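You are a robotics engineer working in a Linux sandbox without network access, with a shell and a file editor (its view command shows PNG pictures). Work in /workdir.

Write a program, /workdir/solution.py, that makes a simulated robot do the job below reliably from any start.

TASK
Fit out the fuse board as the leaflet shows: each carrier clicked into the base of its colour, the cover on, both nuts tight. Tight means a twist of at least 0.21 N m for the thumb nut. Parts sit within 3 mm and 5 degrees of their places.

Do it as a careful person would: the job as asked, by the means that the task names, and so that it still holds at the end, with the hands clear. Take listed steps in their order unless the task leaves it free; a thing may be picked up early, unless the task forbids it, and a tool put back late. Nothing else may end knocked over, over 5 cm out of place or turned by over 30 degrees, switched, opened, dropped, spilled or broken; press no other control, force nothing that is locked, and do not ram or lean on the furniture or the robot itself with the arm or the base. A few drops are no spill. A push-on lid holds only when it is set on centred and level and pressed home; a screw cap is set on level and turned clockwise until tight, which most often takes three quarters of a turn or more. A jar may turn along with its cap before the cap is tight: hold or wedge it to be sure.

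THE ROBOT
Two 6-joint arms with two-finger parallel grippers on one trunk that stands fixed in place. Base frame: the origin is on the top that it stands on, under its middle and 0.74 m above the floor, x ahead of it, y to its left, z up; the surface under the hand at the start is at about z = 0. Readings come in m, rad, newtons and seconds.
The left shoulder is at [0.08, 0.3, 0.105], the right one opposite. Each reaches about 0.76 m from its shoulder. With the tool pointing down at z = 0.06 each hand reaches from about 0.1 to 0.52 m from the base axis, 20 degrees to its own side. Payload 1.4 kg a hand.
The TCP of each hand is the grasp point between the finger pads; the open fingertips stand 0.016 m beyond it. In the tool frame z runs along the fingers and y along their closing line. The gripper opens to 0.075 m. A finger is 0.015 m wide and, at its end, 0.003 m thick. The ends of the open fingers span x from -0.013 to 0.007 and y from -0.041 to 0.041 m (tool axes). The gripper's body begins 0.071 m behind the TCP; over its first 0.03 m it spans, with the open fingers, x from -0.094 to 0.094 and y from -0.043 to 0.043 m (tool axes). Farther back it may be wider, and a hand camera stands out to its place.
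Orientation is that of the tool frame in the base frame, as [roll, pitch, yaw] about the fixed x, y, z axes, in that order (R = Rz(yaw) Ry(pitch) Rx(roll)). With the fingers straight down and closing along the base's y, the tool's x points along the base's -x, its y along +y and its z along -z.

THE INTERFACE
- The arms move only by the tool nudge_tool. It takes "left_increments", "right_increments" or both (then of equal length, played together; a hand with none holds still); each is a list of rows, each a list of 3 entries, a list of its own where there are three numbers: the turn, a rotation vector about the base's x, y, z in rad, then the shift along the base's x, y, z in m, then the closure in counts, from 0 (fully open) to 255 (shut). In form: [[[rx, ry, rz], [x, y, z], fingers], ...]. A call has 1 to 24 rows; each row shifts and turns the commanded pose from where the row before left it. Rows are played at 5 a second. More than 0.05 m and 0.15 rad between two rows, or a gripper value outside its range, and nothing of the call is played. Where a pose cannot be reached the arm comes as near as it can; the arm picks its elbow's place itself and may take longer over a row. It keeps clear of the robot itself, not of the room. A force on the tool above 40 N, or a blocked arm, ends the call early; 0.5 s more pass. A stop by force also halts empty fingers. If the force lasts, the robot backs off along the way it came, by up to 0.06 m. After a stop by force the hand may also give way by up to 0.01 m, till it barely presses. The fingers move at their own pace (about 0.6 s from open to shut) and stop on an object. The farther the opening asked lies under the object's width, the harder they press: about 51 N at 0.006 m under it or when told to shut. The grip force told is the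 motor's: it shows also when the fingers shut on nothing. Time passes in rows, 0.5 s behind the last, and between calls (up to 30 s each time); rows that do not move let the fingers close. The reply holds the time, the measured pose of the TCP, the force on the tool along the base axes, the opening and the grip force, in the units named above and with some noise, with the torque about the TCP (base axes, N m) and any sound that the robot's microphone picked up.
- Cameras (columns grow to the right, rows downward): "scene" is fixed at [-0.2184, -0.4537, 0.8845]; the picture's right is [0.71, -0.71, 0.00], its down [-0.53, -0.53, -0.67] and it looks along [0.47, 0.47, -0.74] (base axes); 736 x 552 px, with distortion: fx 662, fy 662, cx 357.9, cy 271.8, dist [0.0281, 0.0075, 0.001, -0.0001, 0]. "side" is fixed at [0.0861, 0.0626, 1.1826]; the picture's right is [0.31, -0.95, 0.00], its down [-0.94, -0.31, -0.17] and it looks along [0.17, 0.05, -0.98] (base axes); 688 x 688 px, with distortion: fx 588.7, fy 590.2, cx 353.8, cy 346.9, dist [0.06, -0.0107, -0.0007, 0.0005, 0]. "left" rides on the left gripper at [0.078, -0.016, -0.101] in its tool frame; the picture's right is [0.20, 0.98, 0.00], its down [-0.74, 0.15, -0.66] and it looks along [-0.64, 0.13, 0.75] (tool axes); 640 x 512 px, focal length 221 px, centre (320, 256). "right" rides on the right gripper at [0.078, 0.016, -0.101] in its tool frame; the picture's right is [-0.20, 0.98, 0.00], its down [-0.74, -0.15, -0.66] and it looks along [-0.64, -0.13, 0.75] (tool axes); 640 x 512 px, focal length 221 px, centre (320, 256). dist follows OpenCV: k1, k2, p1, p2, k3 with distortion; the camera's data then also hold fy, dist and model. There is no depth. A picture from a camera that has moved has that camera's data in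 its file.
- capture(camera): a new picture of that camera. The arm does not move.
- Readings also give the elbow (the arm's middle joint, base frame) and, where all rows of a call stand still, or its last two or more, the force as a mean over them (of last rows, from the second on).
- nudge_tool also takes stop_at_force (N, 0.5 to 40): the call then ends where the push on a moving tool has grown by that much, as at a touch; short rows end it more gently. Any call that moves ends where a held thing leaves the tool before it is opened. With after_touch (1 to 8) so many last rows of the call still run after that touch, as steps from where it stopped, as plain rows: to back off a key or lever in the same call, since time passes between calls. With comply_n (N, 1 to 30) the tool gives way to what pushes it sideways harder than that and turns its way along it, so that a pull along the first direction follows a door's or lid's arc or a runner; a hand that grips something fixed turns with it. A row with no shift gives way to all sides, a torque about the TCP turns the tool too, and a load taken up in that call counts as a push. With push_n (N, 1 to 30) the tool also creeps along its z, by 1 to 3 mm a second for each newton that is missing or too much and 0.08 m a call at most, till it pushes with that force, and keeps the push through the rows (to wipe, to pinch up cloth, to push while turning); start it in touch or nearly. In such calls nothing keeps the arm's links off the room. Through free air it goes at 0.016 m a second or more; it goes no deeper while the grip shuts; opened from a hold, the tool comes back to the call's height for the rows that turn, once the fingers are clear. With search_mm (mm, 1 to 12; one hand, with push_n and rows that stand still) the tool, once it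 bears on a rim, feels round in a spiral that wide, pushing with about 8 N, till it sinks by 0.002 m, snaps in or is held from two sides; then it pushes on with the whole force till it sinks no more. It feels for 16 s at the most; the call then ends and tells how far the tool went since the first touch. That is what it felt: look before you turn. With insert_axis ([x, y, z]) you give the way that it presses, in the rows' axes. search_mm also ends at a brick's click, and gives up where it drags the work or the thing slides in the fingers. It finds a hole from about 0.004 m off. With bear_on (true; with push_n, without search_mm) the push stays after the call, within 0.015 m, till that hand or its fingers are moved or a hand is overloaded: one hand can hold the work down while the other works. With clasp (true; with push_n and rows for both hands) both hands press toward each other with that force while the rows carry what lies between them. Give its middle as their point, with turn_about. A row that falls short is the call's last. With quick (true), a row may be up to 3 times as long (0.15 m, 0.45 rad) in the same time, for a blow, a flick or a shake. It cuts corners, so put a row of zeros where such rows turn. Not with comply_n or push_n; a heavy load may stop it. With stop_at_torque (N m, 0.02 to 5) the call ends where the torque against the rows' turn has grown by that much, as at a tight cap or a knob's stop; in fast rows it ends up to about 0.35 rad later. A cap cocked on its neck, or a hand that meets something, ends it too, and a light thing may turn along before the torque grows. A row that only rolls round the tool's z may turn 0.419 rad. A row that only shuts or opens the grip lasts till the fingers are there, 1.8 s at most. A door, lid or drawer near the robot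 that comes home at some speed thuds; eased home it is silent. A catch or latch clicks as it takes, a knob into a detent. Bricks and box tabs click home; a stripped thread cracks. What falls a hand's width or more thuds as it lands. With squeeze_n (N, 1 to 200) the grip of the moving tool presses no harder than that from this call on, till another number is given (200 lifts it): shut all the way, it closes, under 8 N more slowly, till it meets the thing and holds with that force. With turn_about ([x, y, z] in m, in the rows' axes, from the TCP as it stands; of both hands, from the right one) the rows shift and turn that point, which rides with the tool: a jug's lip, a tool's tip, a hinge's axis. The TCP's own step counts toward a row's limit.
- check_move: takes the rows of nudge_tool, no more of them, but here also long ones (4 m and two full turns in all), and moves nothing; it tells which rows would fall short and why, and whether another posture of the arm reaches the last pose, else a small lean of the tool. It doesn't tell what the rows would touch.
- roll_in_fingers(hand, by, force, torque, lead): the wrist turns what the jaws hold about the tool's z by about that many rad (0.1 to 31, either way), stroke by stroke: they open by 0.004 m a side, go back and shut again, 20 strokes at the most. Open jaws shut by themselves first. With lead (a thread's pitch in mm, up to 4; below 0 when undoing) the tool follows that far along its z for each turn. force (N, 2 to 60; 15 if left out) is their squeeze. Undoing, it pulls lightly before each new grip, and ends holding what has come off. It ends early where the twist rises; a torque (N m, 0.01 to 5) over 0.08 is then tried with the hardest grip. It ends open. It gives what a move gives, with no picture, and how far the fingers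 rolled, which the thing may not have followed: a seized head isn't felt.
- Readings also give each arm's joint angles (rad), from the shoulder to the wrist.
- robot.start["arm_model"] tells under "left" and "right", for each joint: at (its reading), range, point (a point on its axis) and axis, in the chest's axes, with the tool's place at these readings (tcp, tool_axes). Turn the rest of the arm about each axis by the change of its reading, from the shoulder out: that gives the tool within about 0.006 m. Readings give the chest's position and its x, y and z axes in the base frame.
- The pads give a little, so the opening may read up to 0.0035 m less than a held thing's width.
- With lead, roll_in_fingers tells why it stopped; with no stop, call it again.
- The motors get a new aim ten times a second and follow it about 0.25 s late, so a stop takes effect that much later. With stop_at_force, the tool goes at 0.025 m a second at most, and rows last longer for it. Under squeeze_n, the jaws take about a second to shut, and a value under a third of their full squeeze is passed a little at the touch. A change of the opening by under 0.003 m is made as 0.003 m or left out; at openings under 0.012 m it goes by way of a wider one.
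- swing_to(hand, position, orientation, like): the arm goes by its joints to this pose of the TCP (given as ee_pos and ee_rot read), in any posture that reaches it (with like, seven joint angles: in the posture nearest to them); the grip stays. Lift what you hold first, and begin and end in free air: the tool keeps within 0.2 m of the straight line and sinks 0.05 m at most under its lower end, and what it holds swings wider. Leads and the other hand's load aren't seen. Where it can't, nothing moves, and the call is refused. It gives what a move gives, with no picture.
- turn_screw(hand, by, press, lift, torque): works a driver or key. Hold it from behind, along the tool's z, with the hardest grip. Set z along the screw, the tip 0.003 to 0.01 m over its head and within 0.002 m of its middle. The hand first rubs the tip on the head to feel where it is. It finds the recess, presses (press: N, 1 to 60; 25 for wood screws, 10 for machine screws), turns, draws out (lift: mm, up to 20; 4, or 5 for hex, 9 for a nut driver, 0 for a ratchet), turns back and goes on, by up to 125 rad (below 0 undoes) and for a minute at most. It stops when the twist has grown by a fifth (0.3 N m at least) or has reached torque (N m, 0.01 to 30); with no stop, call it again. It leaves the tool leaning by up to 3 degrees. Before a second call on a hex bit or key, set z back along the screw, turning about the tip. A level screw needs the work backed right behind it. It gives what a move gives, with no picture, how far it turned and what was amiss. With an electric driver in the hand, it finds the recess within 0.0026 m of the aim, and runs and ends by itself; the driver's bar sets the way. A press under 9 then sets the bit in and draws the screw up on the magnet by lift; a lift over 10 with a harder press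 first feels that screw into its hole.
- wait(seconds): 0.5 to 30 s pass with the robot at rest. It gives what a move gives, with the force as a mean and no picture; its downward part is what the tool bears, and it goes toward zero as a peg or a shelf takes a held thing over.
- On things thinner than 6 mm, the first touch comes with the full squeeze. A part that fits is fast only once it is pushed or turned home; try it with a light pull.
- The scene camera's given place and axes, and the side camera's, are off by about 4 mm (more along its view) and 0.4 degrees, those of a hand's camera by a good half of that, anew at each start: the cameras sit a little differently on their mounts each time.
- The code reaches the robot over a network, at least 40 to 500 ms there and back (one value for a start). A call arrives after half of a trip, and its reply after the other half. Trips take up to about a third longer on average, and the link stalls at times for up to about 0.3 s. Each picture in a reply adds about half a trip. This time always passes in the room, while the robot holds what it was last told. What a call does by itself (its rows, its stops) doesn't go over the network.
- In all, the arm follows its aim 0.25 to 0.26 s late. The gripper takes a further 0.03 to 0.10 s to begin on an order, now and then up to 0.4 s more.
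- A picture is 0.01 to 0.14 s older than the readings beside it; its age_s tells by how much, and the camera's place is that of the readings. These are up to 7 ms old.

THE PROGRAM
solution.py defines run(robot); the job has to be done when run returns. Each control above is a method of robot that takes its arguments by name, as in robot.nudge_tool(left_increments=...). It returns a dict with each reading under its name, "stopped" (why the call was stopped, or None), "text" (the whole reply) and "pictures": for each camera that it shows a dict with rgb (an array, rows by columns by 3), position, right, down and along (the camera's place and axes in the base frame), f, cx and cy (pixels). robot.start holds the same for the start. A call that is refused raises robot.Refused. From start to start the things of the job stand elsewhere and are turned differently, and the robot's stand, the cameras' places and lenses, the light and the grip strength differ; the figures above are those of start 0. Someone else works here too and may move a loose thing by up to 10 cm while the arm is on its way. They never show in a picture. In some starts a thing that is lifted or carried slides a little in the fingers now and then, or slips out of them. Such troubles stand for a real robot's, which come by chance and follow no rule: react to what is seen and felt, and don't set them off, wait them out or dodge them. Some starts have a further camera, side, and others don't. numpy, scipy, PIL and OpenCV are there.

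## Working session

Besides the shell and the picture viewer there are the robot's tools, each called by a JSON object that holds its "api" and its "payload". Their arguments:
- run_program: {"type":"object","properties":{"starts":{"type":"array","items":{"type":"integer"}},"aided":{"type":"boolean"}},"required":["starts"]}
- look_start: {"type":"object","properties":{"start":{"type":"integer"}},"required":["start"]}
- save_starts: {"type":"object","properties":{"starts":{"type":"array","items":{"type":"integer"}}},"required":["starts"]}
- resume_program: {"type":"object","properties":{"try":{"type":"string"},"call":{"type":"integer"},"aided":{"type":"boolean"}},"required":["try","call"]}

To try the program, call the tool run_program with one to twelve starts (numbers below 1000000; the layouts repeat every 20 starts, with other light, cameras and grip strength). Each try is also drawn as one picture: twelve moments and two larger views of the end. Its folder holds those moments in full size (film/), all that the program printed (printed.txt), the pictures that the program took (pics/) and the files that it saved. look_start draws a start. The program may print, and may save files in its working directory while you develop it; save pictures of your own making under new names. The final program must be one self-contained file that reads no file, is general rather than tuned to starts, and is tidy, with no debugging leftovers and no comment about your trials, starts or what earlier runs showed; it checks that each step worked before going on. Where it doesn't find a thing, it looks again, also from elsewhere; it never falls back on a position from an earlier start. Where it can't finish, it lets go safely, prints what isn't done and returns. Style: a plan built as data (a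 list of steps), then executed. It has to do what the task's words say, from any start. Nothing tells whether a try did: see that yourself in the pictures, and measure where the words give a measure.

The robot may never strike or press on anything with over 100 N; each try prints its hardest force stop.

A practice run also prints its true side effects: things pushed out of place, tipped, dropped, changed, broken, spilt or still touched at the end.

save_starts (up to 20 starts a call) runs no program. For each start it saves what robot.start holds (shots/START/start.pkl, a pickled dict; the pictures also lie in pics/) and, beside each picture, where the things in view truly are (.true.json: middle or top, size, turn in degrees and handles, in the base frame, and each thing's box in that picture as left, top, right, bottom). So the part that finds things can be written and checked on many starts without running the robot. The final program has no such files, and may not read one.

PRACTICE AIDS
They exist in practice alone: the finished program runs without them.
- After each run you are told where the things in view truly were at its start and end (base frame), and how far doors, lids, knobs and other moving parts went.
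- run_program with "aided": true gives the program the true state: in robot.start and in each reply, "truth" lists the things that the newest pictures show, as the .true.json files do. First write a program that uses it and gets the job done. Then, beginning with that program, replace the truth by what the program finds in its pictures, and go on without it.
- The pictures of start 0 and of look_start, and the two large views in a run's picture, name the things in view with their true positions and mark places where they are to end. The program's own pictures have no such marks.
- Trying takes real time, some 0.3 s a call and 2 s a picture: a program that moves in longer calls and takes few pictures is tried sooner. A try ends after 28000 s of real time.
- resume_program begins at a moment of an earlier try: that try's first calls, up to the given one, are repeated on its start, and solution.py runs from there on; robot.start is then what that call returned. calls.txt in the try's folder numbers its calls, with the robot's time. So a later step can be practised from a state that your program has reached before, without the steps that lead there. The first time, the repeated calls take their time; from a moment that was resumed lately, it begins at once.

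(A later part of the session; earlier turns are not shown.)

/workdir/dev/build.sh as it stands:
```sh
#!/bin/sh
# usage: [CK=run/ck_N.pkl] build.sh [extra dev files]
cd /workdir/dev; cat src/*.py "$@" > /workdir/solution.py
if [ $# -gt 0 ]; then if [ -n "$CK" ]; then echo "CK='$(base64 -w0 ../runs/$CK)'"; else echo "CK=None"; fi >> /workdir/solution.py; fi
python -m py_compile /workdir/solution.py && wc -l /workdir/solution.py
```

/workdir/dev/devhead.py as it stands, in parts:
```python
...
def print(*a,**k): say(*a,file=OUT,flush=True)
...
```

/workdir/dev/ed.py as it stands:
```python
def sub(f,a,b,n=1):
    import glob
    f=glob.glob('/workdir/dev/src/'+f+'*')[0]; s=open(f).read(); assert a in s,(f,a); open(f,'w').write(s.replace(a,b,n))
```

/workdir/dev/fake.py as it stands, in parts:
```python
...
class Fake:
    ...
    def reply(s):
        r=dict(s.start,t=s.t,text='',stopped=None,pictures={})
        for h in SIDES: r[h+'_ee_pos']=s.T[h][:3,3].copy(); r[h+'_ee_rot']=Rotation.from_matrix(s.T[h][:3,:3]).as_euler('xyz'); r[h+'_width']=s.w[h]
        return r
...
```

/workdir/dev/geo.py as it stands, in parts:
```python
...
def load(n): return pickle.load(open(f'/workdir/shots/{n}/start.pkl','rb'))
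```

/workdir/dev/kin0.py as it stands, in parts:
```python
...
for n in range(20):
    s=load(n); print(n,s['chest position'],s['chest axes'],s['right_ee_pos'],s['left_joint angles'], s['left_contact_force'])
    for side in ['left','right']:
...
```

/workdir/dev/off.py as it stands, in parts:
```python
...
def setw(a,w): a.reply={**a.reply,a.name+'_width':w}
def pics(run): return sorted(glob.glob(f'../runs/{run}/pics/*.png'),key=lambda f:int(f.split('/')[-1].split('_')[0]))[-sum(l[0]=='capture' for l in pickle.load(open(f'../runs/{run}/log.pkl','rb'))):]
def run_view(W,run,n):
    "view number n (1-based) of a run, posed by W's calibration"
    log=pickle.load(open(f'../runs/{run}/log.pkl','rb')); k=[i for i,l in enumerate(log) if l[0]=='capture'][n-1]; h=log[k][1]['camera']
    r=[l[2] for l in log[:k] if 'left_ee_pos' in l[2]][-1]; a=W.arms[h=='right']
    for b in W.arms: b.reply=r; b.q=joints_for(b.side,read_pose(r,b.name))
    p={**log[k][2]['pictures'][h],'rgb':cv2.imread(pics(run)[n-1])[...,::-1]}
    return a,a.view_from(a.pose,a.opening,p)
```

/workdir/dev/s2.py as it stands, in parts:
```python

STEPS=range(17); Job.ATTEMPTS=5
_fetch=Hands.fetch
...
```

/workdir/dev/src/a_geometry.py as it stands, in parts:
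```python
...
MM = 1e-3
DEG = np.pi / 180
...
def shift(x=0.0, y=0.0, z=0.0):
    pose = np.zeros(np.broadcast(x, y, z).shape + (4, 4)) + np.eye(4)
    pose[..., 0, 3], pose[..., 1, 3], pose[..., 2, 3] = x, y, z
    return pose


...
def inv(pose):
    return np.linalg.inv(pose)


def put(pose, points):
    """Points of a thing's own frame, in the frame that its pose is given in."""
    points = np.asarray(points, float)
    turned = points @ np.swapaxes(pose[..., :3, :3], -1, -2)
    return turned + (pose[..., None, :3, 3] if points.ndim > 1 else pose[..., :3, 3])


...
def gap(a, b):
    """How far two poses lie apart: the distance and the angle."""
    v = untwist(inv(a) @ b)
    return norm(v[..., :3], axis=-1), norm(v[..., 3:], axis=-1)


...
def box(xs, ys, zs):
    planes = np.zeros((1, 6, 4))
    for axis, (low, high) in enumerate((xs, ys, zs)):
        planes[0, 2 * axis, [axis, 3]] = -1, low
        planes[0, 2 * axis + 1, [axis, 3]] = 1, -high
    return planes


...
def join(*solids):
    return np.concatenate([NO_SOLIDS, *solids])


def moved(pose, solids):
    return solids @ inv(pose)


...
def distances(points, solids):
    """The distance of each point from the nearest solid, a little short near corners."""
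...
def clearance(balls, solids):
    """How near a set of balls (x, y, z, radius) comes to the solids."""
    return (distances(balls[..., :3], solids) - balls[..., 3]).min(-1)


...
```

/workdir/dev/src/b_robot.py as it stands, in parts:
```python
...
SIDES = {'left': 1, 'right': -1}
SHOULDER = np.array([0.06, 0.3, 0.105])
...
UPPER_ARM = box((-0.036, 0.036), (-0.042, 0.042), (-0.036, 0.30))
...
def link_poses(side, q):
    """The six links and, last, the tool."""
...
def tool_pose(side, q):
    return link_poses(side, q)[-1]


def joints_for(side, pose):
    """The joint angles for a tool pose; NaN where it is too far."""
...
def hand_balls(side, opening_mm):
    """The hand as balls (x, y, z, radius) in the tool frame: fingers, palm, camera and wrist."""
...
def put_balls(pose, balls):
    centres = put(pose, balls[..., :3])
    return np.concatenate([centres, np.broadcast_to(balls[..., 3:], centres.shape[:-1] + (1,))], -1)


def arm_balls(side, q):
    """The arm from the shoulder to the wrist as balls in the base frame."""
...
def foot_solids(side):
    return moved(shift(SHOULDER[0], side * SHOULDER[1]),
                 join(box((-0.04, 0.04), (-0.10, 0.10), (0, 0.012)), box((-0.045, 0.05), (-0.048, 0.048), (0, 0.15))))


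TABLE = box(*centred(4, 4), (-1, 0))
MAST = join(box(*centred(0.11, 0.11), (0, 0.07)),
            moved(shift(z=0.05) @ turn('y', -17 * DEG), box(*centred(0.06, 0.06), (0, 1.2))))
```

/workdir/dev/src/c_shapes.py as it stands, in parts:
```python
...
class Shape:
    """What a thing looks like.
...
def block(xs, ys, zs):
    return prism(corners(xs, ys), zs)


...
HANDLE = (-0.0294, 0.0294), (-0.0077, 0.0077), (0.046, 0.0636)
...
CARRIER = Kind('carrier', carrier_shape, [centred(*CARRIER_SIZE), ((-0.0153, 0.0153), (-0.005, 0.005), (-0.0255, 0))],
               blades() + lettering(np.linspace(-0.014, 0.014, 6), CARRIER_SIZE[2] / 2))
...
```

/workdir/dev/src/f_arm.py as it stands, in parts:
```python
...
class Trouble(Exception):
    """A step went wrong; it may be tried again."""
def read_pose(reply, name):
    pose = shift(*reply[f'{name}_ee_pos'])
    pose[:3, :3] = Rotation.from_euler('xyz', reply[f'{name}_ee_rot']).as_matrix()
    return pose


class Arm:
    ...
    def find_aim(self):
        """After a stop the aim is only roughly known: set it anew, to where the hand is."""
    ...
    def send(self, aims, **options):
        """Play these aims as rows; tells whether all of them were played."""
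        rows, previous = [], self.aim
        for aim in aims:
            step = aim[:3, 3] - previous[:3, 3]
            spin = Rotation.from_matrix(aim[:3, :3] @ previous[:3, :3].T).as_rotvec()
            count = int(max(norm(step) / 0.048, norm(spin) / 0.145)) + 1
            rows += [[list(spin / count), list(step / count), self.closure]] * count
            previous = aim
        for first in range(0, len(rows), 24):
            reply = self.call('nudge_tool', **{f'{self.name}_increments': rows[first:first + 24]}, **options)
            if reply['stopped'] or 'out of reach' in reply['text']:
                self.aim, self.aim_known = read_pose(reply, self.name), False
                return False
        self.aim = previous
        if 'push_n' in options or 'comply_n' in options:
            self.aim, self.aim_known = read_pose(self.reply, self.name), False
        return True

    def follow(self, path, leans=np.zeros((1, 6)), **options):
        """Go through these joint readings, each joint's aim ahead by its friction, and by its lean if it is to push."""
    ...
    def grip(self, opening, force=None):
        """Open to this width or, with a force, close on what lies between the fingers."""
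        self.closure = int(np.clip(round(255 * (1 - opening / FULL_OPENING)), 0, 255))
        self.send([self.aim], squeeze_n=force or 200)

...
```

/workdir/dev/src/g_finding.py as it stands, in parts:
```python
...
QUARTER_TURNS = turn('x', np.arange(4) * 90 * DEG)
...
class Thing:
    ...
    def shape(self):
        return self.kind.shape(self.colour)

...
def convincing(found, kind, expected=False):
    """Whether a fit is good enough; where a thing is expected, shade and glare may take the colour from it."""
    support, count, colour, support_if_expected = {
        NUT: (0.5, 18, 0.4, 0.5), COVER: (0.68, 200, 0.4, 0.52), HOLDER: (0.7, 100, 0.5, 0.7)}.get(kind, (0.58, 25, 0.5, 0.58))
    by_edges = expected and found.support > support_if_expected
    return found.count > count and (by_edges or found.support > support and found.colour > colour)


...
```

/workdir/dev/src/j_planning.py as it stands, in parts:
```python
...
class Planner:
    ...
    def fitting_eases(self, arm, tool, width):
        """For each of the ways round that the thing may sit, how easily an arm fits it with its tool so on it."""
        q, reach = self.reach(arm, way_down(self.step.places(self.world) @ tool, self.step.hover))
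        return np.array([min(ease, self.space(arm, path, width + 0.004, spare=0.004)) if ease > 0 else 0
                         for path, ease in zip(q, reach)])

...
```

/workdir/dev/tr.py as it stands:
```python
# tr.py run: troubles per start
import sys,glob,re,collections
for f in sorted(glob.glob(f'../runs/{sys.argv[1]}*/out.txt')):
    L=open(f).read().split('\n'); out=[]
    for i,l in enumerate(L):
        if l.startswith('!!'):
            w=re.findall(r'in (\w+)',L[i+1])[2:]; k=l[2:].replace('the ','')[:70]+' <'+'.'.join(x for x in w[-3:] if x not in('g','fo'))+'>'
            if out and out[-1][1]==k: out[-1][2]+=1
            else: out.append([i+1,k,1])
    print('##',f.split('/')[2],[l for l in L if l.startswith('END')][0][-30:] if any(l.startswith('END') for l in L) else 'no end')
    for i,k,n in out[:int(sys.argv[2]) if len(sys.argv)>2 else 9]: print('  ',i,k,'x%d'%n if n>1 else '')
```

```bash
cd /workdir/dev; cat > t.py <<'E'
exec(open('off.py').read())
for run,n in (('034_start202',555),('034_start204',288),('034_start205',656)):
    log=[l for l in pickle.load(open(f'../runs/{run}/log.pkl','rb')) if 'refused' not in l[2]]; r=log[n][2]; q=joints_for(-1,read_pose(r,'right')); L=link_poses(-1,q); w=r['right_width']
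    hand=put_balls(L[-1],hand_balls(-1,round(w/MM))); arm=arm_balls(-1,q); print(run,(q/DEG).round(0),r['right_ee_pos'])
    for nm,B,so in (('hand-foot',hand,foot_solids(-1)),('hand-upper',put_balls(inv(L[1]),hand),UPPER_ARM),('fore-foot',arm[5:],foot_solids(-1)),('hand-mast',hand,MAST),('arm-mast',arm,MAST)):
        d=distances(B[:,:3],so)-B[:,3]; print('  ',nm,'%.0f'%(d.min()*1e3),d.argmin(),len(d),B[d.argmin()].round(3))
    print('   wrist',L[4][:3,3],'elbow',L[2][:3,3],'j4',L[3][:3,3])
# closest approaches that were allowed
res=[]
for f in glob.glob('../runs/03[34]*/log.pkl'):
    for l in pickle.load(open(f,'rb')):
        r=l[2]
        if l[0]=='nudge_tool':
            h='left' if 'left_increments' in l[1] else 'right'
            if 'left_ee_pos' not in r or 'out of reach' in r['text']: continue
            q=joints_for(SIDES[h],read_pose(r,h)); L=link_poses(SIDES[h],q); hand=put_balls(L[-1],hand_balls(SIDES[h],round(r[h+'_width']/MM)))
            res.append((clearance(hand,foot_solids(SIDES[h])),clearance(put_balls(inv(L[1]),hand),UPPER_ARM),*q/DEG))
res=np.array(res); print(res[np.argsort(res[:,0])[:12]].round(3)); print(res[np.argsort(res[:,1])[:8]].round(3))
E
python t.py
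```

```text
034_start202 [ 19.   8. 132.  68.   0.  -4.] [0.1644, -0.2687, 0.0267]
   hand-foot 9 240 244 [ 0.14  -0.265  0.159  0.021]
   hand-upper 1 240 244 [0.058 0.008 0.062 0.021]
   fore-foot 101 3 7 [ 0.247 -0.237  0.293  0.042]
   hand-mast 140 203 244 [ 0.195 -0.193  0.078  0.   ]
   arm-mast 180 9 12 [ 0.277 -0.227  0.255  0.042]
   wrist [ 0.2742 -0.2283  0.1528] elbow [ 0.1138 -0.282   0.3664] j4 [ 0.3072 -0.2172  0.2181]
034_start204 [-22.  -5. 134.  68.  -1.   3.] [0.1688, -0.3381, 0.0444]
   hand-foot 2 240 244 [ 0.133 -0.304  0.169  0.021]
   hand-upper -3 240 244 [0.054 0.023 0.06  0.021]
   fore-foot 100 4 7 [ 0.234 -0.371  0.292  0.042]
   hand-mast 228 240 244 [ 0.133 -0.304  0.169  0.021]
   arm-mast 202 3 12 [ 0.062 -0.301  0.317  0.045]
   wrist [ 0.25   -0.3772  0.1909] elbow [ 0.0579 -0.2991  0.3681] j4 [ 0.2698 -0.3852  0.2618]
034_start205 [-59. -31. 150.  45. -39. -62.] [0.2128, -0.4077, 0.0416]
   hand-foot 23 235 244 [ 0.151 -0.391  0.109  0.02 ]
   hand-upper 21 240 244 [ 0.058 -0.042 -0.078  0.021]
   fore-foot 45 6 7 [ 0.151 -0.448  0.217  0.055]
   hand-mast 302 179 244 [ 0.228 -0.357  0.158  0.   ]
   arm-mast 126 4 12 [-0.    -0.201  0.331  0.045]
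   wrist [ 0.1377 -0.4267  0.1952] elbow [-0.0004 -0.2014  0.3315] j4 [ 0.1269 -0.4091  0.2662]
[[ -0.001   0.012  16.029 -43.437 138.423  47.45   13.553   8.947]
 [ -0.001   0.012  16.14  -43.433 138.378  47.464  13.687   9.033]
 [ -0.001   0.012  16.109 -43.069 138.349  47.361  13.55    8.721]
 [  0.002   0.018 -27.755 -22.588 137.944  47.581  -0.551  -8.263]
 [  0.002   0.008 -27.644 -19.043 143.539  39.732  -0.716  -8.541]
 [  0.003   0.008 -27.883 -19.759 143.591  39.585  -0.691  -8.406]
 [  0.003   0.008 -27.943 -20.132 143.63   39.506  -0.654  -8.446]
 [  0.003   0.016 -28.089 -21.356 138.883  46.437  -0.931  -8.737]
 [  0.004   0.011 -48.818 -30.257 143.607  61.716   1.995  38.553]
 [  0.004   0.02  -48.633 -30.097 142.329  63.302   2.118  38.418]
 [  0.005   0.025 -30.082 -26.079 130.7    59.751  -1.878 -10.67 ]
 [  0.005   0.025 -29.968 -26.061 130.669  59.749  -1.791 -10.56 ]]
[[  0.013  -0.004   9.553 -36.162 151.658  58.847  24.244  68.16 ]
 [  0.014  -0.004   9.633 -35.813 151.632  58.616  24.38   68.486]
 [  0.007  -0.002 -22.471  -6.055 132.473  70.338  -1.112   2.436]
 [  0.01   -0.002 -19.861 -36.109 150.948  57.967 -17.504 -57.868]
 [  0.006  -0.002 -22.358  -5.776 132.375  70.15   -1.259   2.544]
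 [  0.01   -0.001 -19.515 -35.624 150.942  57.812 -17.452 -57.625]
 [  0.014  -0.001  10.089 -36.768 146.5    64.898  24.331  68.505]
 [  0.011   0.    -22.302  -5.307 131.466  71.507  -1.177   3.404]]
```

```bash
cd /workdir/dev; python - <<'E'
from ed import sub
# colour does not guide the cover's fit
sub('c_','''    and a weight: above zero where the thing has its colour, below zero where it has not.
    """''','''    and a weight: above zero where the thing has its colour, below zero where it has not.
    A pale colour serves to spot the thing, but not to find just how it lies.
    """''')
sub('c_','''    spots: np.ndarray = None

''','''    spots: np.ndarray = None
    pale: bool = False

''')
sub('c_','''    shape = block(*HANDLE) + Shape(np.r_[rim.edges, hood.edges[4:]])''','''    shape = replace(block(*HANDLE), pale=True) + Shape(np.r_[rim.edges, hood.edges[4:]])''')
sub('d_','''        if len(spots):
            colour = cv2.G''','''        if len(spots) and not shape.pale:
            colour = cv2.G''')
sub('e_','found.count < 150','found.count < 100')
# hold plausibility
sub('i_','''            if convincing(found, thing.kind, expected=True):
                best = max(best, (found.support + 0.3 * max(found.colour, 0) + liking, found.pose), key=first)''',
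'''            between_pads = distances(put(arm.pose, PAD), moved(found.pose, thing.kind.solids)) < 0.003
            if between_pads and convincing(found, thing.kind, expected=True):
                best = max(best, (found.merit + liking - 3 * gap(found.pose, thing.pose)[0], found.pose), key=first)''')
sub('i_','''offer[0].support + 0.3 * max(offer[0].colour, 0) - offer[1])''','''offer[0].merit - offer[1])''')
sub('d_','''    pull: np.ndarray = None

''','''    pull: np.ndarray = None

    @property
    def merit(self):
        return self.support + 0.3 * max(self.colour, 0)

''')
sub('b_','''FINGER_FRONT = 0.007
''','''FINGER_FRONT = 0.007
PAD = (0, 0, 0.012)
''')
sub('j_','''[(0, 0, 0.012), (-FINGER''','''[PAD, (-FINGER''')
# a hand that falls a little short goes on
sub('f_','''        if not self.follow(path, **options):
            raise Trouble(f'the {self.name} hand was stopped')
        self.bias = np.clip(self.bias + 0.2 * (path[-1] - self.q), -DEG, DEG)
''','''        if self.follow(path, **options):
            self.bias = np.clip(self.bias + 0.2 * (path[-1] - self.q), -DEG, DEG)
        elif self.reply['stopped'] or gap(*tool_pose(self.side, np.array([path[-1], self.q])))[0] > 0.008:
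            raise Trouble(f'the {self.name} hand was stopped')
        self.find_aim()
''')
sub('b_','''def foot_solids(side):
    return moved(shift(SHOULDER[0], side * SHOULDER[1]),
                 join(box((-0.04, 0.04), (-0.10, 0.10), (0, 0.012)),''','''def foot_solids(side, plate=0.012):
    return moved(shift(SHOULDER[0], side * SHOULDER[1]),
                 join(box((-0.04, 0.04), (-0.10, 0.10), (0, plate)),''')
sub('h_','''        return np.minimum.reduce([clearance(balls, join(solids, TABLE)), clearance(hand, foot_solids(arm.side)),
''','''        return np.minimum.reduce([clearance(balls, join(solids, TABLE)), clearance(hand, foot_solids(arm.side, plate=0.05)),
''')
# the hold as it is measured
sub('k_','''        arm.tries += 1
''','''        if ease and not hand_over:
            ease = min(ease, planner.fitting_eases(arm, grip.tool, grip.width).max())
        arm.tries += 1
''')
sub('j_','''        rests = QUARTER_TURNS[thing.kind is CARRIER:] if thing.is_block else np.eye(4)[None]
''','''        rests = QUARTER_TURNS if thing.is_block else np.eye(4)[None]
''')
sub('j_','''        return poses, bound * (1 -''','''        on_blades = (poses[:, 2, 2] > 0.7) & (thing.kind is CARRIER)
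        return poses, np.where(on_blades, 0.3, 1) * bound * (1 -''')
sub('l_','''across < 0.004 and above < 0.003 and''','''across < 0.005 and above < (0.006 if step.entry else 0.0035) and''')
sub('m_','''    ((0, 0, -25), (0, 0), (0, 0, 0), 0),
    ((0, 0, -17), (0, 0), (0, 0, 2), 3),
    ((0, 0, 0), (0, 0), (0, 0, 3), 6),
''','''    ((0, 0, -25), (0, 0), (0, 0, 0), 0),
''')
sub('m_','''[(0, 0), (0, 0), (1.5, 0), (-1.5, 0), (0, 1.5), (0, -1.5)]''','''[(0, 0), (0, 0), (2, 0), (-2, 0), (0, 2), (0, -2)]''')
E
cat pd.sh; sed -n 1,60p t_d.py 2>/dev/null | head -70
```

```text
(OMP_NUM_THREADS=1 python t_d.py 100 102 103 105 106 > a.txt 2>&1 & OMP_NUM_THREADS=1 python t_d.py 107 108 110 113 115 > b.txt 2>&1; wait); cat a.txt b.txt
exec(open('sv.py').read())
class W0(World):
    def __init__(s,n): s.things=[]; s.eyes=[]; s.B=board_of(n)
    board=property(lambda s:s.B)
def judge(W,n):
    T=TR.truth(n%20); used=set(); msg=[]; errs=[]
    for t in T:
        c=np.array(t['centre']); m=min(W.things,key=lambda h:norm(h.pose[:2,3]-c[:2])); d=norm(m.pose[:2,3]-c[:2])
        if d>.02: msg.append('MISS %s %s'%(t['name'],c[:2])); continue
        used.add(m)
        if m.kind.name not in t['name'].split()[-1]: msg.append('KIND %s at %s lead %.0f'%(m,c[:2],m.lead)); continue
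        P=part_pose(t) if m.is_block else shift(*c)@turn('z',t['yaw']*DEG)
        if m.is_block and m.pose[:3,2]@P[:3,2]<.9: msg.append('TOP %s at %s lead %.0f'%(m,c[:2],m.lead))
        elif m.is_block and m.lead<5: msg.append('weak %s %.0f'%(m,m.lead))
        errs.append((norm(m.pose[:2,3]-P[:2,3])*1e3,0 if m.kind is NUT else np.degrees(np.arccos(min(1,abs(m.pose[:3,0]@P[:3,0]))))))
    msg+=['FALSE %s %s cl %.2f'%(h,h.pose[:3,3].round(3),h.clarity) for h in W.things if h not in used]
    print(n,'err mm',np.percentile([e[0] for e in errs],[50,100]).round(1),'deg',np.percentile([e[1] for e in errs],[50,100]).round(1),'; '.join(msg))
if sys.argv[0]=='t_d.py':
  for n,vs in allviews([int(a) for a in sys.argv[1:]] or None):
    W=W0(n); t=time.time()
    for v in vs:
        if v.tag in('lock','survey'): W.notice(v,v.screens)
    print('%.0fs'%(time.time()-t),end=' '); judge(W,n)
```

```bash
cd /workdir/dev; python - <<'E'
from ed import sub
sub('f_','''            raise Trouble(f'the {self.name} hand was stopped')
        self.find_aim()
''','''            raise Trouble(f'the {self.name} hand was stopped')
        else:
            self.find_aim()
''')
E
sed -i 's/^STEPS=range(17)/STEPS=range(12,15)/' s2.py; ./build.sh devhead.py spy.py s2.py; timeout 560 sh pd.sh
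```

```text
2345 /workdir/solution.py
61s 100 err mm [3.4 8.3] deg [0.8 2.1] 
61s 102 err mm [ 1.4 15.1] deg [0.6 3.4] 
64s 103 err mm [2.6 8.3] deg [0.8 2.2] KIND blue base at [ 0.348 -0.279] lead 10
76s 105 err mm [2.2 8.5] deg [1.2 4.4] weak white base 2
71s 106 err mm [3.5 9.4] deg [0.6 2.1] weak white carrier 4
67s 107 err mm [2.2 5.9] deg [0.7 3.3] KIND green base at [ 0.45  -0.289] lead 27; FALSE nut [0.58  0.183 0.007] cl 0.29
63s 108 err mm [ 3.  15.5] deg [0.9 1.7] 
60s 110 err mm [ 2.4 13.6] deg [ 0.9 59.4] TOP green carrier at [ 0.338 -0.388] lead 33; MISS thumb nut [ 0.641 -0.227]
58s 113 err mm [ 2.8 14.4] deg [ 0.9 13.7] TOP white carrier at [ 0.444 -0.311] lead 10
62s 115 err mm [2.  8.7] deg [0.7 3.5] FALSE nut [ 0.358 -0.612  0.028] cl 0.37
```

{"api": "run_program", "payload": {"starts": [209,210,211,212,213,214,216,217,218,219], "aided": true}}

```text
start 209: the program ran to its end; ended at 2079 s after 876 calls; force stops 0; side effects: none; picture: runs/035_start209/film.png
truly, at the start (base frame, m): fuse base middle [0.321, 0.249, 0.012], turned -73.0 degrees; fuse base middle [0.32, 0.321, 0.012], turned 35.0 degrees; fuse base middle [0.52, 0.312, 0.012], turned 35.0 degrees; fuse base middle [0.332, 0.177, 0.012], turned 69.0 degrees; fuse base middle [0.287, 0.108, 0.012], turned 47.0 degrees; fuse base middle [0.165, 0.164, 0.012], turned 92.0 degrees; fuse cover middle [0.38, 0.44, 0.032], turned 179.0 degrees; fuse carrier middle [0.306, -0.336, 0.011], turned 127.0 degrees; fuse carrier middle [0.282, -0.141, 0.011], turned -113.0 degrees; fuse carrier middle [0.528, -0.361, 0.011], turned 5.0 degrees; fuse carrier middle [0.436, -0.367, 0.011], turned -76.0 degrees; fuse carrier middle [0.37, 0.039, 0.011], turned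 45.0 degrees; fuse carrier middle [0.501, -0.485, 0.011], turned -125.0 degrees; thumb nut middle [0.371, -0.468, 0.008], turned 114.0 degrees; thumb nut middle [0.281, -0.228, 0.008], turned 138.0 degrees; carrier holder middle [0.425, -0.235, 0.01], turned -90.0 degrees
truly, at the end (base frame, m): fuse base middle [0.321, 0.249, 0.012], turned -73.0 degrees; fuse base middle [0.32, 0.321, 0.012], turned 35.0 degrees; fuse base middle [0.52, 0.312, 0.012], turned 35.0 degrees; fuse base middle [0.332, 0.177, 0.012], turned 69.0 degrees; fuse base middle [0.287, 0.108, 0.012], turned 47.0 degrees; fuse base middle [0.165, 0.164, 0.012], turned 92.0 degrees; fuse cover middle [0.533, 0.05, 0.075], turned 90.0 degrees; fuse carrier middle [0.306, -0.336, 0.011], turned 127.0 degrees; fuse carrier middle [0.282, -0.141, 0.011], turned -113.0 degrees; fuse carrier middle [0.528, -0.361, 0.011], turned 5.0 degrees; fuse carrier middle [0.436, -0.367, 0.011], turned -76.0 degrees; fuse carrier middle [0.37, 0.039, 0.011], turned 45.0 degrees; fuse carrier middle [0.501, -0.485, 0.011], turned -125.0 degrees; thumb nut middle [0.533, 0.182, 0.102], turned 98.0 degrees; thumb nut middle [0.608, -0.033, 0.015], turned 87.0 degrees; carrier holder middle [0.425, -0.235, 0.01], turned -90.0 degrees
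left ['the right nut']

start 210: the program ran to its end; ended at 480 s after 218 calls; force stops 0; side effects: none; picture: runs/035_start210/film.png
truly, at the start (base frame, m): fuse base middle [0.435, 0.27, 0.012], turned 151.0 degrees; fuse base middle [0.379, 0.194, 0.012], turned 30.0 degrees; fuse base middle [0.386, 0.497, 0.012], turned 72.0 degrees; fuse base middle [0.287, 0.185, 0.012], turned 161.0 degrees; fuse base middle [0.182, 0.262, 0.012], turned 112.0 degrees; fuse base middle [0.363, 0.055, 0.012], turned -42.0 degrees; fuse cover middle [0.397, 0.369, 0.032], turned -1.0 degrees; fuse carrier middle [0.508, -0.458, 0.011], turned -169.0 degrees; fuse carrier middle [0.532, -0.379, 0.011], turned -140.0 degrees; fuse carrier middle [0.35, -0.177, 0.011], turned -68.0 degrees; fuse carrier middle [0.338, -0.388, 0.011], turned 76.0 degrees; fuse carrier middle [0.274, 0.087, 0.011], turned 48.0 degrees; fuse carrier middle [0.232, -0.219, 0.011], turned -46.0 degrees; thumb nut middle [0.641, -0.227, 0.008], turned 170.0 degrees; thumb nut middle [0.403, -0.501, 0.008], turned -157.0 degrees; carrier holder middle [0.425, -0.285, 0.01], turned -90.0 degrees
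truly, at the end (base frame, m): fuse base middle [0.435, 0.27, 0.012], turned 151.0 degrees; fuse base middle [0.379, 0.194, 0.012], turned 30.0 degrees; fuse base middle [0.386, 0.497, 0.012], turned 72.0 degrees; fuse base middle [0.287, 0.185, 0.012], turned 161.0 degrees; fuse base middle [0.182, 0.262, 0.012], turned 112.0 degrees; fuse base middle [0.363, 0.055, 0.012], turned -42.0 degrees; fuse cover middle [0.534, 0.001, 0.075], turned -90.0 degrees; fuse carrier middle [0.508, -0.458, 0.011], turned -169.0 degrees; fuse carrier middle [0.532, -0.379, 0.011], turned -140.0 degrees; fuse carrier middle [0.35, -0.177, 0.011], turned -68.0 degrees; fuse carrier middle [0.338, -0.388, 0.011], turned 76.0 degrees; fuse carrier middle [0.274, 0.087, 0.011], turned 48.0 degrees; fuse carrier middle [0.232, -0.219, 0.011], turned -46.0 degrees; thumb nut middle [0.641, -0.227, 0.008], turned 170.0 degrees; thumb nut middle [0.533, 0.132, 0.102], turned -162.0 degrees; carrier holder middle [0.425, -0.285, 0.01], turned -90.0 degrees
left ['the right nut']

start 211: the program ran to its end; ended at 492 s after 197 calls; force stops 0; side effects: none; picture: runs/035_start211/film.png
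truly, at the start (base frame, m): fuse base middle [0.512, 0.286, 0.012], turned -25.0 degrees; fuse base middle [0.339, 0.167, 0.012], turned 118.0 degrees; fuse base middle [0.334, 0.038, 0.012], turned 11.0 degrees; fuse base middle [0.232, 0.144, 0.012], turned -131.0 degrees; fuse base middle [0.438, 0.509, 0.012], turned -125.0 degrees; fuse base middle [0.254, 0.219, 0.012], turned -85.0 degrees; fuse cover middle [0.408, 0.381, 0.032], turned 1.0 degrees; fuse carrier middle [0.287, -0.284, 0.011], turned 134.0 degrees; fuse carrier middle [0.196, -0.322, 0.011], turned -108.0 degrees; fuse carrier middle [0.527, -0.423, 0.011], turned -171.0 degrees; fuse carrier middle [0.186, -0.152, 0.011], turned -57.0 degrees; fuse carrier middle [0.194, 0.072, 0.011], turned -20.0 degrees; fuse carrier middle [0.326, -0.043, 0.011], turned -47.0 degrees; thumb nut middle [0.344, -0.448, 0.008], turned 120.0 degrees; thumb nut middle [0.447, -0.41, 0.008], turned -61.0 degrees; carrier holder middle [0.425, -0.285, 0.01], turned -90.0 degrees
truly, at the end (base frame, m): fuse base middle [0.512, 0.286, 0.012], turned -25.0 degrees; fuse base middle [0.339, 0.167, 0.012], turned 118.0 degrees; fuse base middle [0.334, 0.038, 0.012], turned 11.0 degrees; fuse base middle [0.232, 0.144, 0.012], turned -131.0 degrees; fuse base middle [0.438, 0.509, 0.012], turned -125.0 degrees; fuse base middle [0.254, 0.219, 0.012], turned -85.0 degrees; fuse cover middle [0.534, 0.001, 0.075], turned -90.0 degrees; fuse carrier middle [0.287, -0.284, 0.011], turned 134.0 degrees; fuse carrier middle [0.196, -0.322, 0.011], turned -108.0 degrees; fuse carrier middle [0.527, -0.423, 0.011], turned -171.0 degrees; fuse carrier middle [0.186, -0.152, 0.011], turned -57.0 degrees; fuse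 carrier middle [0.194, 0.072, 0.011], turned -20.0 degrees; fuse carrier middle [0.326, -0.043, 0.011], turned -47.0 degrees; thumb nut middle [0.533, 0.132, 0.102], turned -48.0 degrees; thumb nut middle [0.533, -0.132, 0.102], turned -65.0 degrees; carrier holder middle [0.425, -0.285, 0.01], turned -90.0 degrees
left []

start 212: the program ran to its end; ended at 399 s after 159 calls; force stops 0; side effects: none; picture: runs/035_start212/film.png
truly, at the start (base frame, m): fuse base middle [0.247, 0.214, 0.012], turned 72.0 degrees; fuse base middle [0.367, 0.073, 0.012], turned -84.0 degrees; fuse base middle [0.51, 0.355, 0.012], turned -137.0 degrees; fuse base middle [0.253, 0.322, 0.012], turned -51.0 degrees; fuse base middle [0.274, 0.153, 0.012], turned -174.0 degrees; fuse base middle [0.349, 0.206, 0.012], turned -124.0 degrees; fuse cover middle [0.306, 0.512, 0.032], turned -21.0 degrees; fuse carrier middle [0.452, -0.399, 0.011], turned -173.0 degrees; fuse carrier middle [0.344, 0.137, 0.011], turned -26.0 degrees; fuse carrier middle [0.269, -0.043, 0.011], turned -101.0 degrees; fuse carrier middle [0.264, -0.181, 0.011], turned 133.0 degrees; fuse carrier middle [0.285, 0.056, 0.011], turned -10.0 degrees; fuse carrier middle [0.42, -0.315, 0.011], turned -148.0 degrees; thumb nut middle [0.338, -0.053, 0.008], turned 178.0 degrees; thumb nut middle [0.349, -0.304, 0.008], turned -166.0 degrees; carrier holder middle [0.425, -0.185, 0.01], turned -90.0 degrees
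truly, at the end (base frame, m): fuse base middle [0.247, 0.214, 0.012], turned 72.0 degrees; fuse base middle [0.367, 0.073, 0.012], turned -84.0 degrees; fuse base middle [0.51, 0.355, 0.012], turned -137.0 degrees; fuse base middle [0.253, 0.322, 0.012], turned -51.0 degrees; fuse base middle [0.274, 0.153, 0.012], turned -174.0 degrees; fuse base middle [0.349, 0.206, 0.012], turned -124.0 degrees; fuse cover middle [0.533, 0.101, 0.075], turned -90.0 degrees; fuse carrier middle [0.452, -0.399, 0.011], turned -173.0 degrees; fuse carrier middle [0.344, 0.137, 0.011], turned -26.0 degrees; fuse carrier middle [0.269, -0.043, 0.011], turned -101.0 degrees; fuse carrier middle [0.264, -0.181, 0.011], turned 133.0 degrees; fuse carrier middle [0.285, 0.056, 0.011], turned -10.0 degrees; fuse carrier middle [0.42, -0.315, 0.011], turned -148.0 degrees; thumb nut middle [0.533, 0.232, 0.102], turned 177.0 degrees; thumb nut middle [0.533, -0.032, 0.102], turned -171.0 degrees; carrier holder middle [0.425, -0.185, 0.01], turned -90.0 degrees
left []

start 213: the program ran to its end; ended at 361 s after 153 calls; force stops 0; side effects: none; picture: runs/035_start213/film.png
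truly, at the start (base frame, m): fuse base middle [0.297, -0.052, 0.012], turned 80.0 degrees; fuse base middle [0.237, 0.361, 0.012], turned -103.0 degrees; fuse base middle [0.4, 0.154, 0.012], turned -111.0 degrees; fuse base middle [0.518, 0.111, 0.012], turned 112.0 degrees; fuse base middle [0.2, 0.023, 0.012], turned -171.0 degrees; fuse base middle [0.489, 0.17, 0.012], turned -108.0 degrees; fuse cover middle [0.315, 0.266, 0.032], turned -4.0 degrees; fuse carrier middle [0.211, -0.107, 0.011], turned 53.0 degrees; fuse carrier middle [0.444, -0.311, 0.011], turned 107.0 degrees; fuse carrier middle [0.246, -0.58, 0.011], turned 55.0 degrees; fuse carrier middle [0.259, -0.332, 0.011], turned -15.0 degrees; fuse carrier middle [0.539, -0.329, 0.011], turned -25.0 degrees; fuse carrier middle [0.317, -0.592, 0.011], turned -93.0 degrees; thumb nut middle [0.218, -0.441, 0.008], turned -162.0 degrees; thumb nut middle [0.308, -0.254, 0.008], turned -78.0 degrees; carrier holder middle [0.411, -0.403, 0.01], turned -91.0 degrees
truly, at the end (base frame, m): fuse base middle [0.297, -0.052, 0.012], turned 80.0 degrees; fuse base middle [0.237, 0.361, 0.012], turned -103.0 degrees; fuse base middle [0.4, 0.154, 0.012], turned -111.0 degrees; fuse base middle [0.518, 0.111, 0.012], turned 112.0 degrees; fuse base middle [0.2, 0.023, 0.012], turned -171.0 degrees; fuse base middle [0.491, 0.169, 0.012], turned -107.0 degrees; fuse cover middle [0.483, -0.1, 0.075], turned -90.0 degrees; fuse carrier middle [0.211, -0.107, 0.011], turned 53.0 degrees; fuse carrier middle [0.444, -0.311, 0.011], turned 107.0 degrees; fuse carrier middle [0.246, -0.58, 0.011], turned 55.0 degrees; fuse carrier middle [0.259, -0.332, 0.011], turned -15.0 degrees; fuse carrier middle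 [0.539, -0.329, 0.011], turned -25.0 degrees; fuse carrier middle [0.317, -0.592, 0.011], turned -93.0 degrees; thumb nut middle [0.483, -0.232, 0.102], turned -168.0 degrees; thumb nut middle [0.483, 0.032, 0.102], turned -52.0 degrees; carrier holder middle [0.411, -0.403, 0.01], turned -91.0 degrees
left []

start 214: the program ran to its end; ended at 474 s after 187 calls; force stops 0; side effects: none; picture: runs/035_start214/film.png
truly, at the start (base frame, m): fuse base middle [0.443, 0.304, 0.012], turned 165.0 degrees; fuse base middle [0.38, 0.146, 0.012], turned -136.0 degrees; fuse base middle [0.358, 0.232, 0.012], turned -81.0 degrees; fuse base middle [0.294, 0.181, 0.012], turned -2.0 degrees; fuse base middle [0.577, 0.28, 0.012], turned -175.0 degrees; fuse base middle [0.173, 0.159, 0.012], turned 55.0 degrees; fuse cover middle [0.345, 0.515, 0.032], turned -54.0 degrees; fuse carrier middle [0.33, 0.082, 0.011], turned -73.0 degrees; fuse carrier middle [0.273, -0.137, 0.011], turned 76.0 degrees; fuse carrier middle [0.35, -0.057, 0.011], turned 116.0 degrees; fuse carrier middle [0.456, -0.391, 0.011], turned 131.0 degrees; fuse carrier middle [0.268, 0.0, 0.011], turned -69.0 degrees; fuse carrier middle [0.244, -0.385, 0.011], turned -92.0 degrees; thumb nut middle [0.394, -0.374, 0.008], turned 174.0 degrees; thumb nut middle [0.53, -0.341, 0.008], turned -54.0 degrees; carrier holder middle [0.425, -0.235, 0.01], turned -90.0 degrees
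truly, at the end (base frame, m): fuse base middle [0.443, 0.304, 0.012], turned 165.0 degrees; fuse base middle [0.38, 0.146, 0.012], turned -136.0 degrees; fuse base middle [0.358, 0.232, 0.012], turned -81.0 degrees; fuse base middle [0.294, 0.181, 0.012], turned -2.0 degrees; fuse base middle [0.577, 0.28, 0.012], turned -175.0 degrees; fuse base middle [0.173, 0.159, 0.012], turned 55.0 degrees; fuse cover middle [0.533, 0.049, 0.075], turned -90.0 degrees; fuse carrier middle [0.33, 0.082, 0.011], turned -73.0 degrees; fuse carrier middle [0.273, -0.137, 0.011], turned 76.0 degrees; fuse carrier middle [0.35, -0.057, 0.011], turned 116.0 degrees; fuse carrier middle [0.456, -0.391, 0.011], turned 131.0 degrees; fuse carrier middle [0.268, 0.0, 0.011], turned -69.0 degrees; fuse carrier middle [0.244, -0.385, 0.011], turned -92.0 degrees; thumb nut middle [0.533, 0.182, 0.102], turned 27.0 degrees; thumb nut middle [0.533, -0.082, 0.102], turned -58.0 degrees; carrier holder middle [0.425, -0.235, 0.01], turned -90.0 degrees
left []

start 216: the program ran to its end; ended at 532 s after 244 calls; force stops 0; side effects: none; picture: runs/035_start216/film.png
truly, at the start (base frame, m): fuse base middle [0.378, -0.021, 0.012], turned -82.0 degrees; fuse base middle [0.381, 0.047, 0.012], turned 70.0 degrees; fuse base middle [0.319, 0.301, 0.012], turned 96.0 degrees; fuse base middle [0.326, 0.111, 0.012], turned -43.0 degrees; fuse base middle [0.284, 0.039, 0.012], turned -77.0 degrees; fuse base middle [0.243, -0.08, 0.012], turned -47.0 degrees; fuse cover middle [0.397, 0.219, 0.032], turned -3.0 degrees; fuse carrier middle [0.339, -0.097, 0.011], turned 166.0 degrees; fuse carrier middle [0.291, -0.169, 0.011], turned 173.0 degrees; fuse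 carrier middle [0.253, -0.265, 0.011], turned 27.0 degrees; fuse carrier middle [0.554, -0.283, 0.011], turned 32.0 degrees; fuse carrier middle [0.383, -0.436, 0.011], turned 94.0 degrees; fuse carrier middle [0.365, -0.212, 0.011], turned -169.0 degrees; thumb nut middle [0.455, -0.517, 0.008], turned -70.0 degrees; thumb nut middle [0.323, -0.454, 0.008], turned 162.0 degrees; carrier holder middle [0.425, -0.335, 0.01], turned -90.0 degrees
truly, at the end (base frame, m): fuse base middle [0.378, -0.021, 0.012], turned -82.0 degrees; fuse base middle [0.381, 0.047, 0.012], turned 70.0 degrees; fuse base middle [0.319, 0.301, 0.012], turned 96.0 degrees; fuse base middle [0.326, 0.111, 0.012], turned -43.0 degrees; fuse base middle [0.284, 0.039, 0.012], turned -77.0 degrees; fuse base middle [0.243, -0.08, 0.012], turned -47.0 degrees; fuse cover middle [0.533, -0.051, 0.075], turned -90.0 degrees; fuse carrier middle [0.339, -0.097, 0.011], turned 166.0 degrees; fuse carrier middle [0.291, -0.169, 0.011], turned 173.0 degrees; fuse carrier middle [0.253, -0.265, 0.011], turned 27.0 degrees; fuse carrier middle [0.554, -0.283, 0.011], turned 32.0 degrees; fuse carrier middle [0.383, -0.436, 0.011], turned 94.0 degrees; fuse carrier middle [0.365, -0.212, 0.011], turned -169.0 degrees; thumb nut middle [0.533, -0.182, 0.102], turned -71.0 degrees; thumb nut middle [0.341, -0.451, 0.008], turned -89.0 degrees; carrier holder middle [0.425, -0.335, 0.01], turned -90.0 degrees
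left ['the left nut']

start 217: the program ran to its end; ended at 490 s after 207 calls; force stops 0; side effects: none; picture: runs/035_start217/film.png
truly, at the start (base frame, m): fuse base middle [0.498, 0.114, 0.012], turned 68.0 degrees; fuse base middle [0.355, -0.003, 0.012], turned 102.0 degrees; fuse base middle [0.504, 0.169, 0.012], turned -67.0 degrees; fuse base middle [0.319, 0.142, 0.012], turned -105.0 degrees; fuse base middle [0.223, -0.031, 0.012], turned 82.0 degrees; fuse base middle [0.342, -0.137, 0.012], turned -84.0 degrees; fuse cover middle [0.416, 0.318, 0.032], turned 0.0 degrees; fuse carrier middle [0.312, -0.206, 0.011], turned -118.0 degrees; fuse carrier middle [0.186, -0.418, 0.011], turned 36.0 degrees; fuse carrier middle [0.207, -0.181, 0.011], turned 122.0 degrees; fuse carrier middle [0.287, -0.293, 0.011], turned 48.0 degrees; fuse carrier middle [0.32, -0.071, 0.011], turned 115.0 degrees; fuse carrier middle [0.547, -0.379, 0.011], turned -30.0 degrees; thumb nut middle [0.284, -0.588, 0.008], turned 50.0 degrees; thumb nut middle [0.487, -0.577, 0.008], turned 7.0 degrees; carrier holder middle [0.425, -0.435, 0.01], turned -90.0 degrees
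truly, at the end (base frame, m): fuse base middle [0.498, 0.114, 0.012], turned 68.0 degrees; fuse base middle [0.355, -0.003, 0.012], turned 102.0 degrees; fuse base middle [0.504, 0.169, 0.012], turned -67.0 degrees; fuse base middle [0.319, 0.142, 0.012], turned -105.0 degrees; fuse base middle [0.223, -0.031, 0.012], turned 82.0 degrees; fuse base middle [0.342, -0.137, 0.012], turned -84.0 degrees; fuse cover middle [0.532, -0.15, 0.075], turned -90.0 degrees; fuse carrier middle [0.312, -0.206, 0.011], turned -118.0 degrees; fuse carrier middle [0.186, -0.418, 0.011], turned 36.0 degrees; fuse carrier middle [0.207, -0.181, 0.011], turned 122.0 degrees; fuse carrier middle [0.287, -0.293, 0.011], turned 48.0 degrees; fuse carrier middle [0.32, -0.071, 0.011], turned 115.0 degrees; fuse carrier middle [0.547, -0.379, 0.011], turned -30.0 degrees; thumb nut middle [0.533, -0.018, 0.102], turned 62.0 degrees; thumb nut middle [0.533, -0.282, 0.102], turned 9.0 degrees; carrier holder middle [0.425, -0.435, 0.01], turned -90.0 degrees
left []

start 218: the program ran to its end; ended at 453 s after 182 calls; force stops 0; side effects: none; picture: runs/035_start218/film.png
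truly, at the start (base frame, m): fuse base middle [0.356, 0.03, 0.012], turned -99.0 degrees; fuse base middle [0.363, -0.058, 0.012], turned 69.0 degrees; fuse base middle [0.245, 0.099, 0.012], turned -149.0 degrees; fuse base middle [0.311, 0.091, 0.012], turned 8.0 degrees; fuse base middle [0.41, 0.234, 0.012], turned -28.0 degrees; fuse base middle [0.249, 0.179, 0.012], turned -172.0 degrees; fuse cover middle [0.381, 0.4, 0.032], turned 175.0 degrees; fuse carrier middle [0.183, -0.218, 0.011], turned -27.0 degrees; fuse carrier middle [0.276, -0.226, 0.011], turned -37.0 degrees; fuse carrier middle [0.275, -0.505, 0.011], turned 137.0 degrees; fuse carrier middle [0.191, -0.125, 0.011], turned -166.0 degrees; fuse carrier middle [0.477, -0.496, 0.011], turned -55.0 degrees; fuse carrier middle [0.276, -0.055, 0.011], turned 70.0 degrees; thumb nut middle [0.414, -0.423, 0.008], turned -145.0 degrees; thumb nut middle [0.23, -0.371, 0.008], turned 159.0 degrees; carrier holder middle [0.425, -0.285, 0.01], turned -90.0 degrees
truly, at the end (base frame, m): fuse base middle [0.356, 0.03, 0.012], turned -99.0 degrees; fuse base middle [0.363, -0.058, 0.012], turned 69.0 degrees; fuse base middle [0.245, 0.099, 0.012], turned -149.0 degrees; fuse base middle [0.311, 0.091, 0.012], turned 8.0 degrees; fuse base middle [0.41, 0.234, 0.012], turned -28.0 degrees; fuse base middle [0.249, 0.179, 0.012], turned -172.0 degrees; fuse cover middle [0.533, 0.0, 0.075], turned 90.0 degrees; fuse carrier middle [0.183, -0.218, 0.011], turned -27.0 degrees; fuse carrier middle [0.276, -0.226, 0.011], turned -37.0 degrees; fuse carrier middle [0.275, -0.505, 0.011], turned 137.0 degrees; fuse carrier middle [0.191, -0.125, 0.011], turned -166.0 degrees; fuse carrier middle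 [0.477, -0.496, 0.011], turned -55.0 degrees; fuse carrier middle [0.276, -0.055, 0.011], turned 70.0 degrees; thumb nut middle [0.533, 0.132, 0.102], turned 42.0 degrees; thumb nut middle [0.533, -0.132, 0.102], turned 105.0 degrees; carrier holder middle [0.425, -0.285, 0.01], turned -90.0 degrees
left []

start 219: the program ran to its end; ended at 451 s after 186 calls; force stops 0; side effects: none; picture: runs/035_start219/film.png
truly, at the start (base frame, m): fuse base middle [0.401, 0.092, 0.012], turned 157.0 degrees; fuse base middle [0.356, -0.249, 0.012], turned -63.0 degrees; fuse base middle [0.282, 0.026, 0.012], turned -128.0 degrees; fuse base middle [0.55, 0.08, 0.012], turned 14.0 degrees; fuse base middle [0.292, -0.13, 0.012], turned 90.0 degrees; fuse base middle [0.463, 0.144, 0.012], turned 133.0 degrees; fuse cover middle [0.278, 0.319, 0.032], turned 38.0 degrees; fuse carrier middle [0.264, -0.248, 0.011], turned 102.0 degrees; fuse carrier middle [0.389, -0.555, 0.011], turned -7.0 degrees; fuse carrier middle [0.53, -0.381, 0.011], turned -156.0 degrees; fuse carrier middle [0.511, -0.564, 0.011], turned -19.0 degrees; fuse carrier middle [0.452, -0.678, 0.011], turned 20.0 degrees; fuse carrier middle [0.259, -0.391, 0.011], turned 106.0 degrees; thumb nut middle [0.374, -0.192, 0.008], turned -78.0 degrees; thumb nut middle [0.199, -0.518, 0.008], turned 21.0 degrees; carrier holder middle [0.425, -0.435, 0.01], turned -90.0 degrees
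truly, at the end (base frame, m): fuse base middle [0.401, 0.092, 0.012], turned 157.0 degrees; fuse base middle [0.356, -0.249, 0.012], turned -63.0 degrees; fuse base middle [0.282, 0.026, 0.012], turned -128.0 degrees; fuse base middle [0.55, 0.08, 0.012], turned 14.0 degrees; fuse base middle [0.292, -0.13, 0.012], turned 90.0 degrees; fuse base middle [0.463, 0.144, 0.012], turned 133.0 degrees; fuse cover middle [0.533, -0.15, 0.075], turned -90.0 degrees; fuse carrier middle [0.264, -0.248, 0.011], turned 102.0 degrees; fuse carrier middle [0.389, -0.555, 0.011], turned -7.0 degrees; fuse carrier middle [0.53, -0.381, 0.011], turned -156.0 degrees; fuse carrier middle [0.511, -0.564, 0.011], turned -19.0 degrees; fuse carrier middle [0.452, -0.678, 0.011], turned 20.0 degrees; fuse carrier middle [0.259, -0.391, 0.011], turned 106.0 degrees; thumb nut middle [0.533, -0.018, 0.102], turned -53.0 degrees; thumb nut middle [0.533, -0.282, 0.102], turned 17.0 degrees; carrier holder middle [0.425, -0.435, 0.01], turned -90.0 degrees
left []
```

```bash
cd /workdir/dev; python tr.py 035 8; cd ../runs; grep -h -B1 "offs" 035*/out.txt | grep -A1 "search\|felt\|sank\|went" | cut -c1-250 | head -40
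```

```text
## 035_start209  right nut'] cpu 771.219669779
   30 left nut: it does not sit right <confirm> 
   34 left nut: nut is not where it was <take.pick_up.inspect> 
   52 right nut: no brass nut was found <fetch.take.find> x5
## 035_start210  right nut'] cpu 160.276113996
   34 right nut: nut is not where it was <take.pick_up.inspect> x2
   43 right nut: nut is not where it was <take.pick_up.close_in> x3
## 035_start211 END [] cpu 136.108784713
## 035_start212 END [] cpu 124.704817166
   16 left nut: nut is not where it was <take.pick_up.close_in> 
## 035_start213 END [] cpu 110.513200755
## 035_start214 END [] cpu 136.896987266
   30 right nut: nut is not where it was <take.pick_up.inspect> 
   35 right nut: nut is not where it was <take.pick_up.close_in> 
## 035_start216 e left nut'] cpu 136.307772434
   26 cover: it does not go in <seat.enter> 
   38 left nut: nut is not where it was <take.pick_up.close_in> 
   43 left nut: fingers did not shut on nut <take.pick_up.close_in> 
   48 left nut: nut is not where it was <take.pick_up.close_in> x3
## 035_start217 END [] cpu 116.586087289
## 035_start218 END [] cpu 144.151109697
   31 right nut: nut is not where it was <take.pick_up.close_in> 
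## 035_start219 END [] cpu 130.961354818
   30 right nut: nut is not where it was <take.pick_up.inspect> 
   [87 243s] the left tool went since the first touch: [-0.0005, -0.0006, -0.0004]
  offs 1.1 -0.6 3.3
--
   [116 299s] the left tool went since the first touch: [0.0053, -0.0074, -0.0132] | stopped in row 2 (left hand): the held thing left the tool; the commanded pose is now the measured one
  offs 8.6 3.4 3.8
--
   [177 414s] the left tool went since the first touch: [-0.0008, 0.0005, -0.0119] | stopped in row 2 (left hand): it sank and bears again, or is held from two sides; the commanded pose is now the measured one
  offs 1.2 -0.5 1.2
--
   [106 270s] the left tool went since the first touch: [0.0012, 0.0005, -0.0008]
  offs 9.9 -1.7 4.9
--
   [155 372s] the left tool went since the first touch: [0.0026, -0.0006, -0.0131] | stopped in row 2 (left hand): it sank and bears again, or is held from two sides; the commanded pose is now the measured one
  offs 2.0 -2.1 1.4
--
   [115 298s] the left tool went since the first touch: [0.0015, 0.0007, -0.021] | stopped in row 2 (left hand): it sank and bears again, or is held from two sides; the commanded pose is now the measured one
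  offs 2.7 -0.4 1.2
--
   [163 420s] the left tool went since the first touch: [-0.0002, 0.0013, -0.0019]
  offs 2.3 -3.9 8.7
--
   [190 481s] the right tool went since the first touch: [-0.001, 0.0009, -0.0016]
  offs 3.3 -2.2 7.9
--
   [88 247s] the left tool went since the first touch: [-0.0015, 0.0021, 0.0009]
  offs 5.0 1.8 4.6
--
   [124 335s] the left tool went since the first touch: [-0.0003, 0.0, -0.0005]
  offs 0.7 -0.7 2.0
--
   [152 388s] the right tool went since the first touch: [0.0009, -0.0038, -0.0115] | stopped in row 2 (right hand): it sank and bears again, or is held from two sides; the commanded pose is now the measured one
  offs 2.3 -0.4 9.4
--
   [92 237s] the right tool went since the first touch: [-0.0013, 0.0013, -0.0009]
  offs 3.0 1.1 3.3
--
   [119 296s] the right tool went since the first touch: [-0.0009, 0.0006, -0.0017]
  offs 1.8 -3.2 11.8
--
   [146 352s] the right tool went since the first touch: [-0.0008, 0.001, -0.0014]
```

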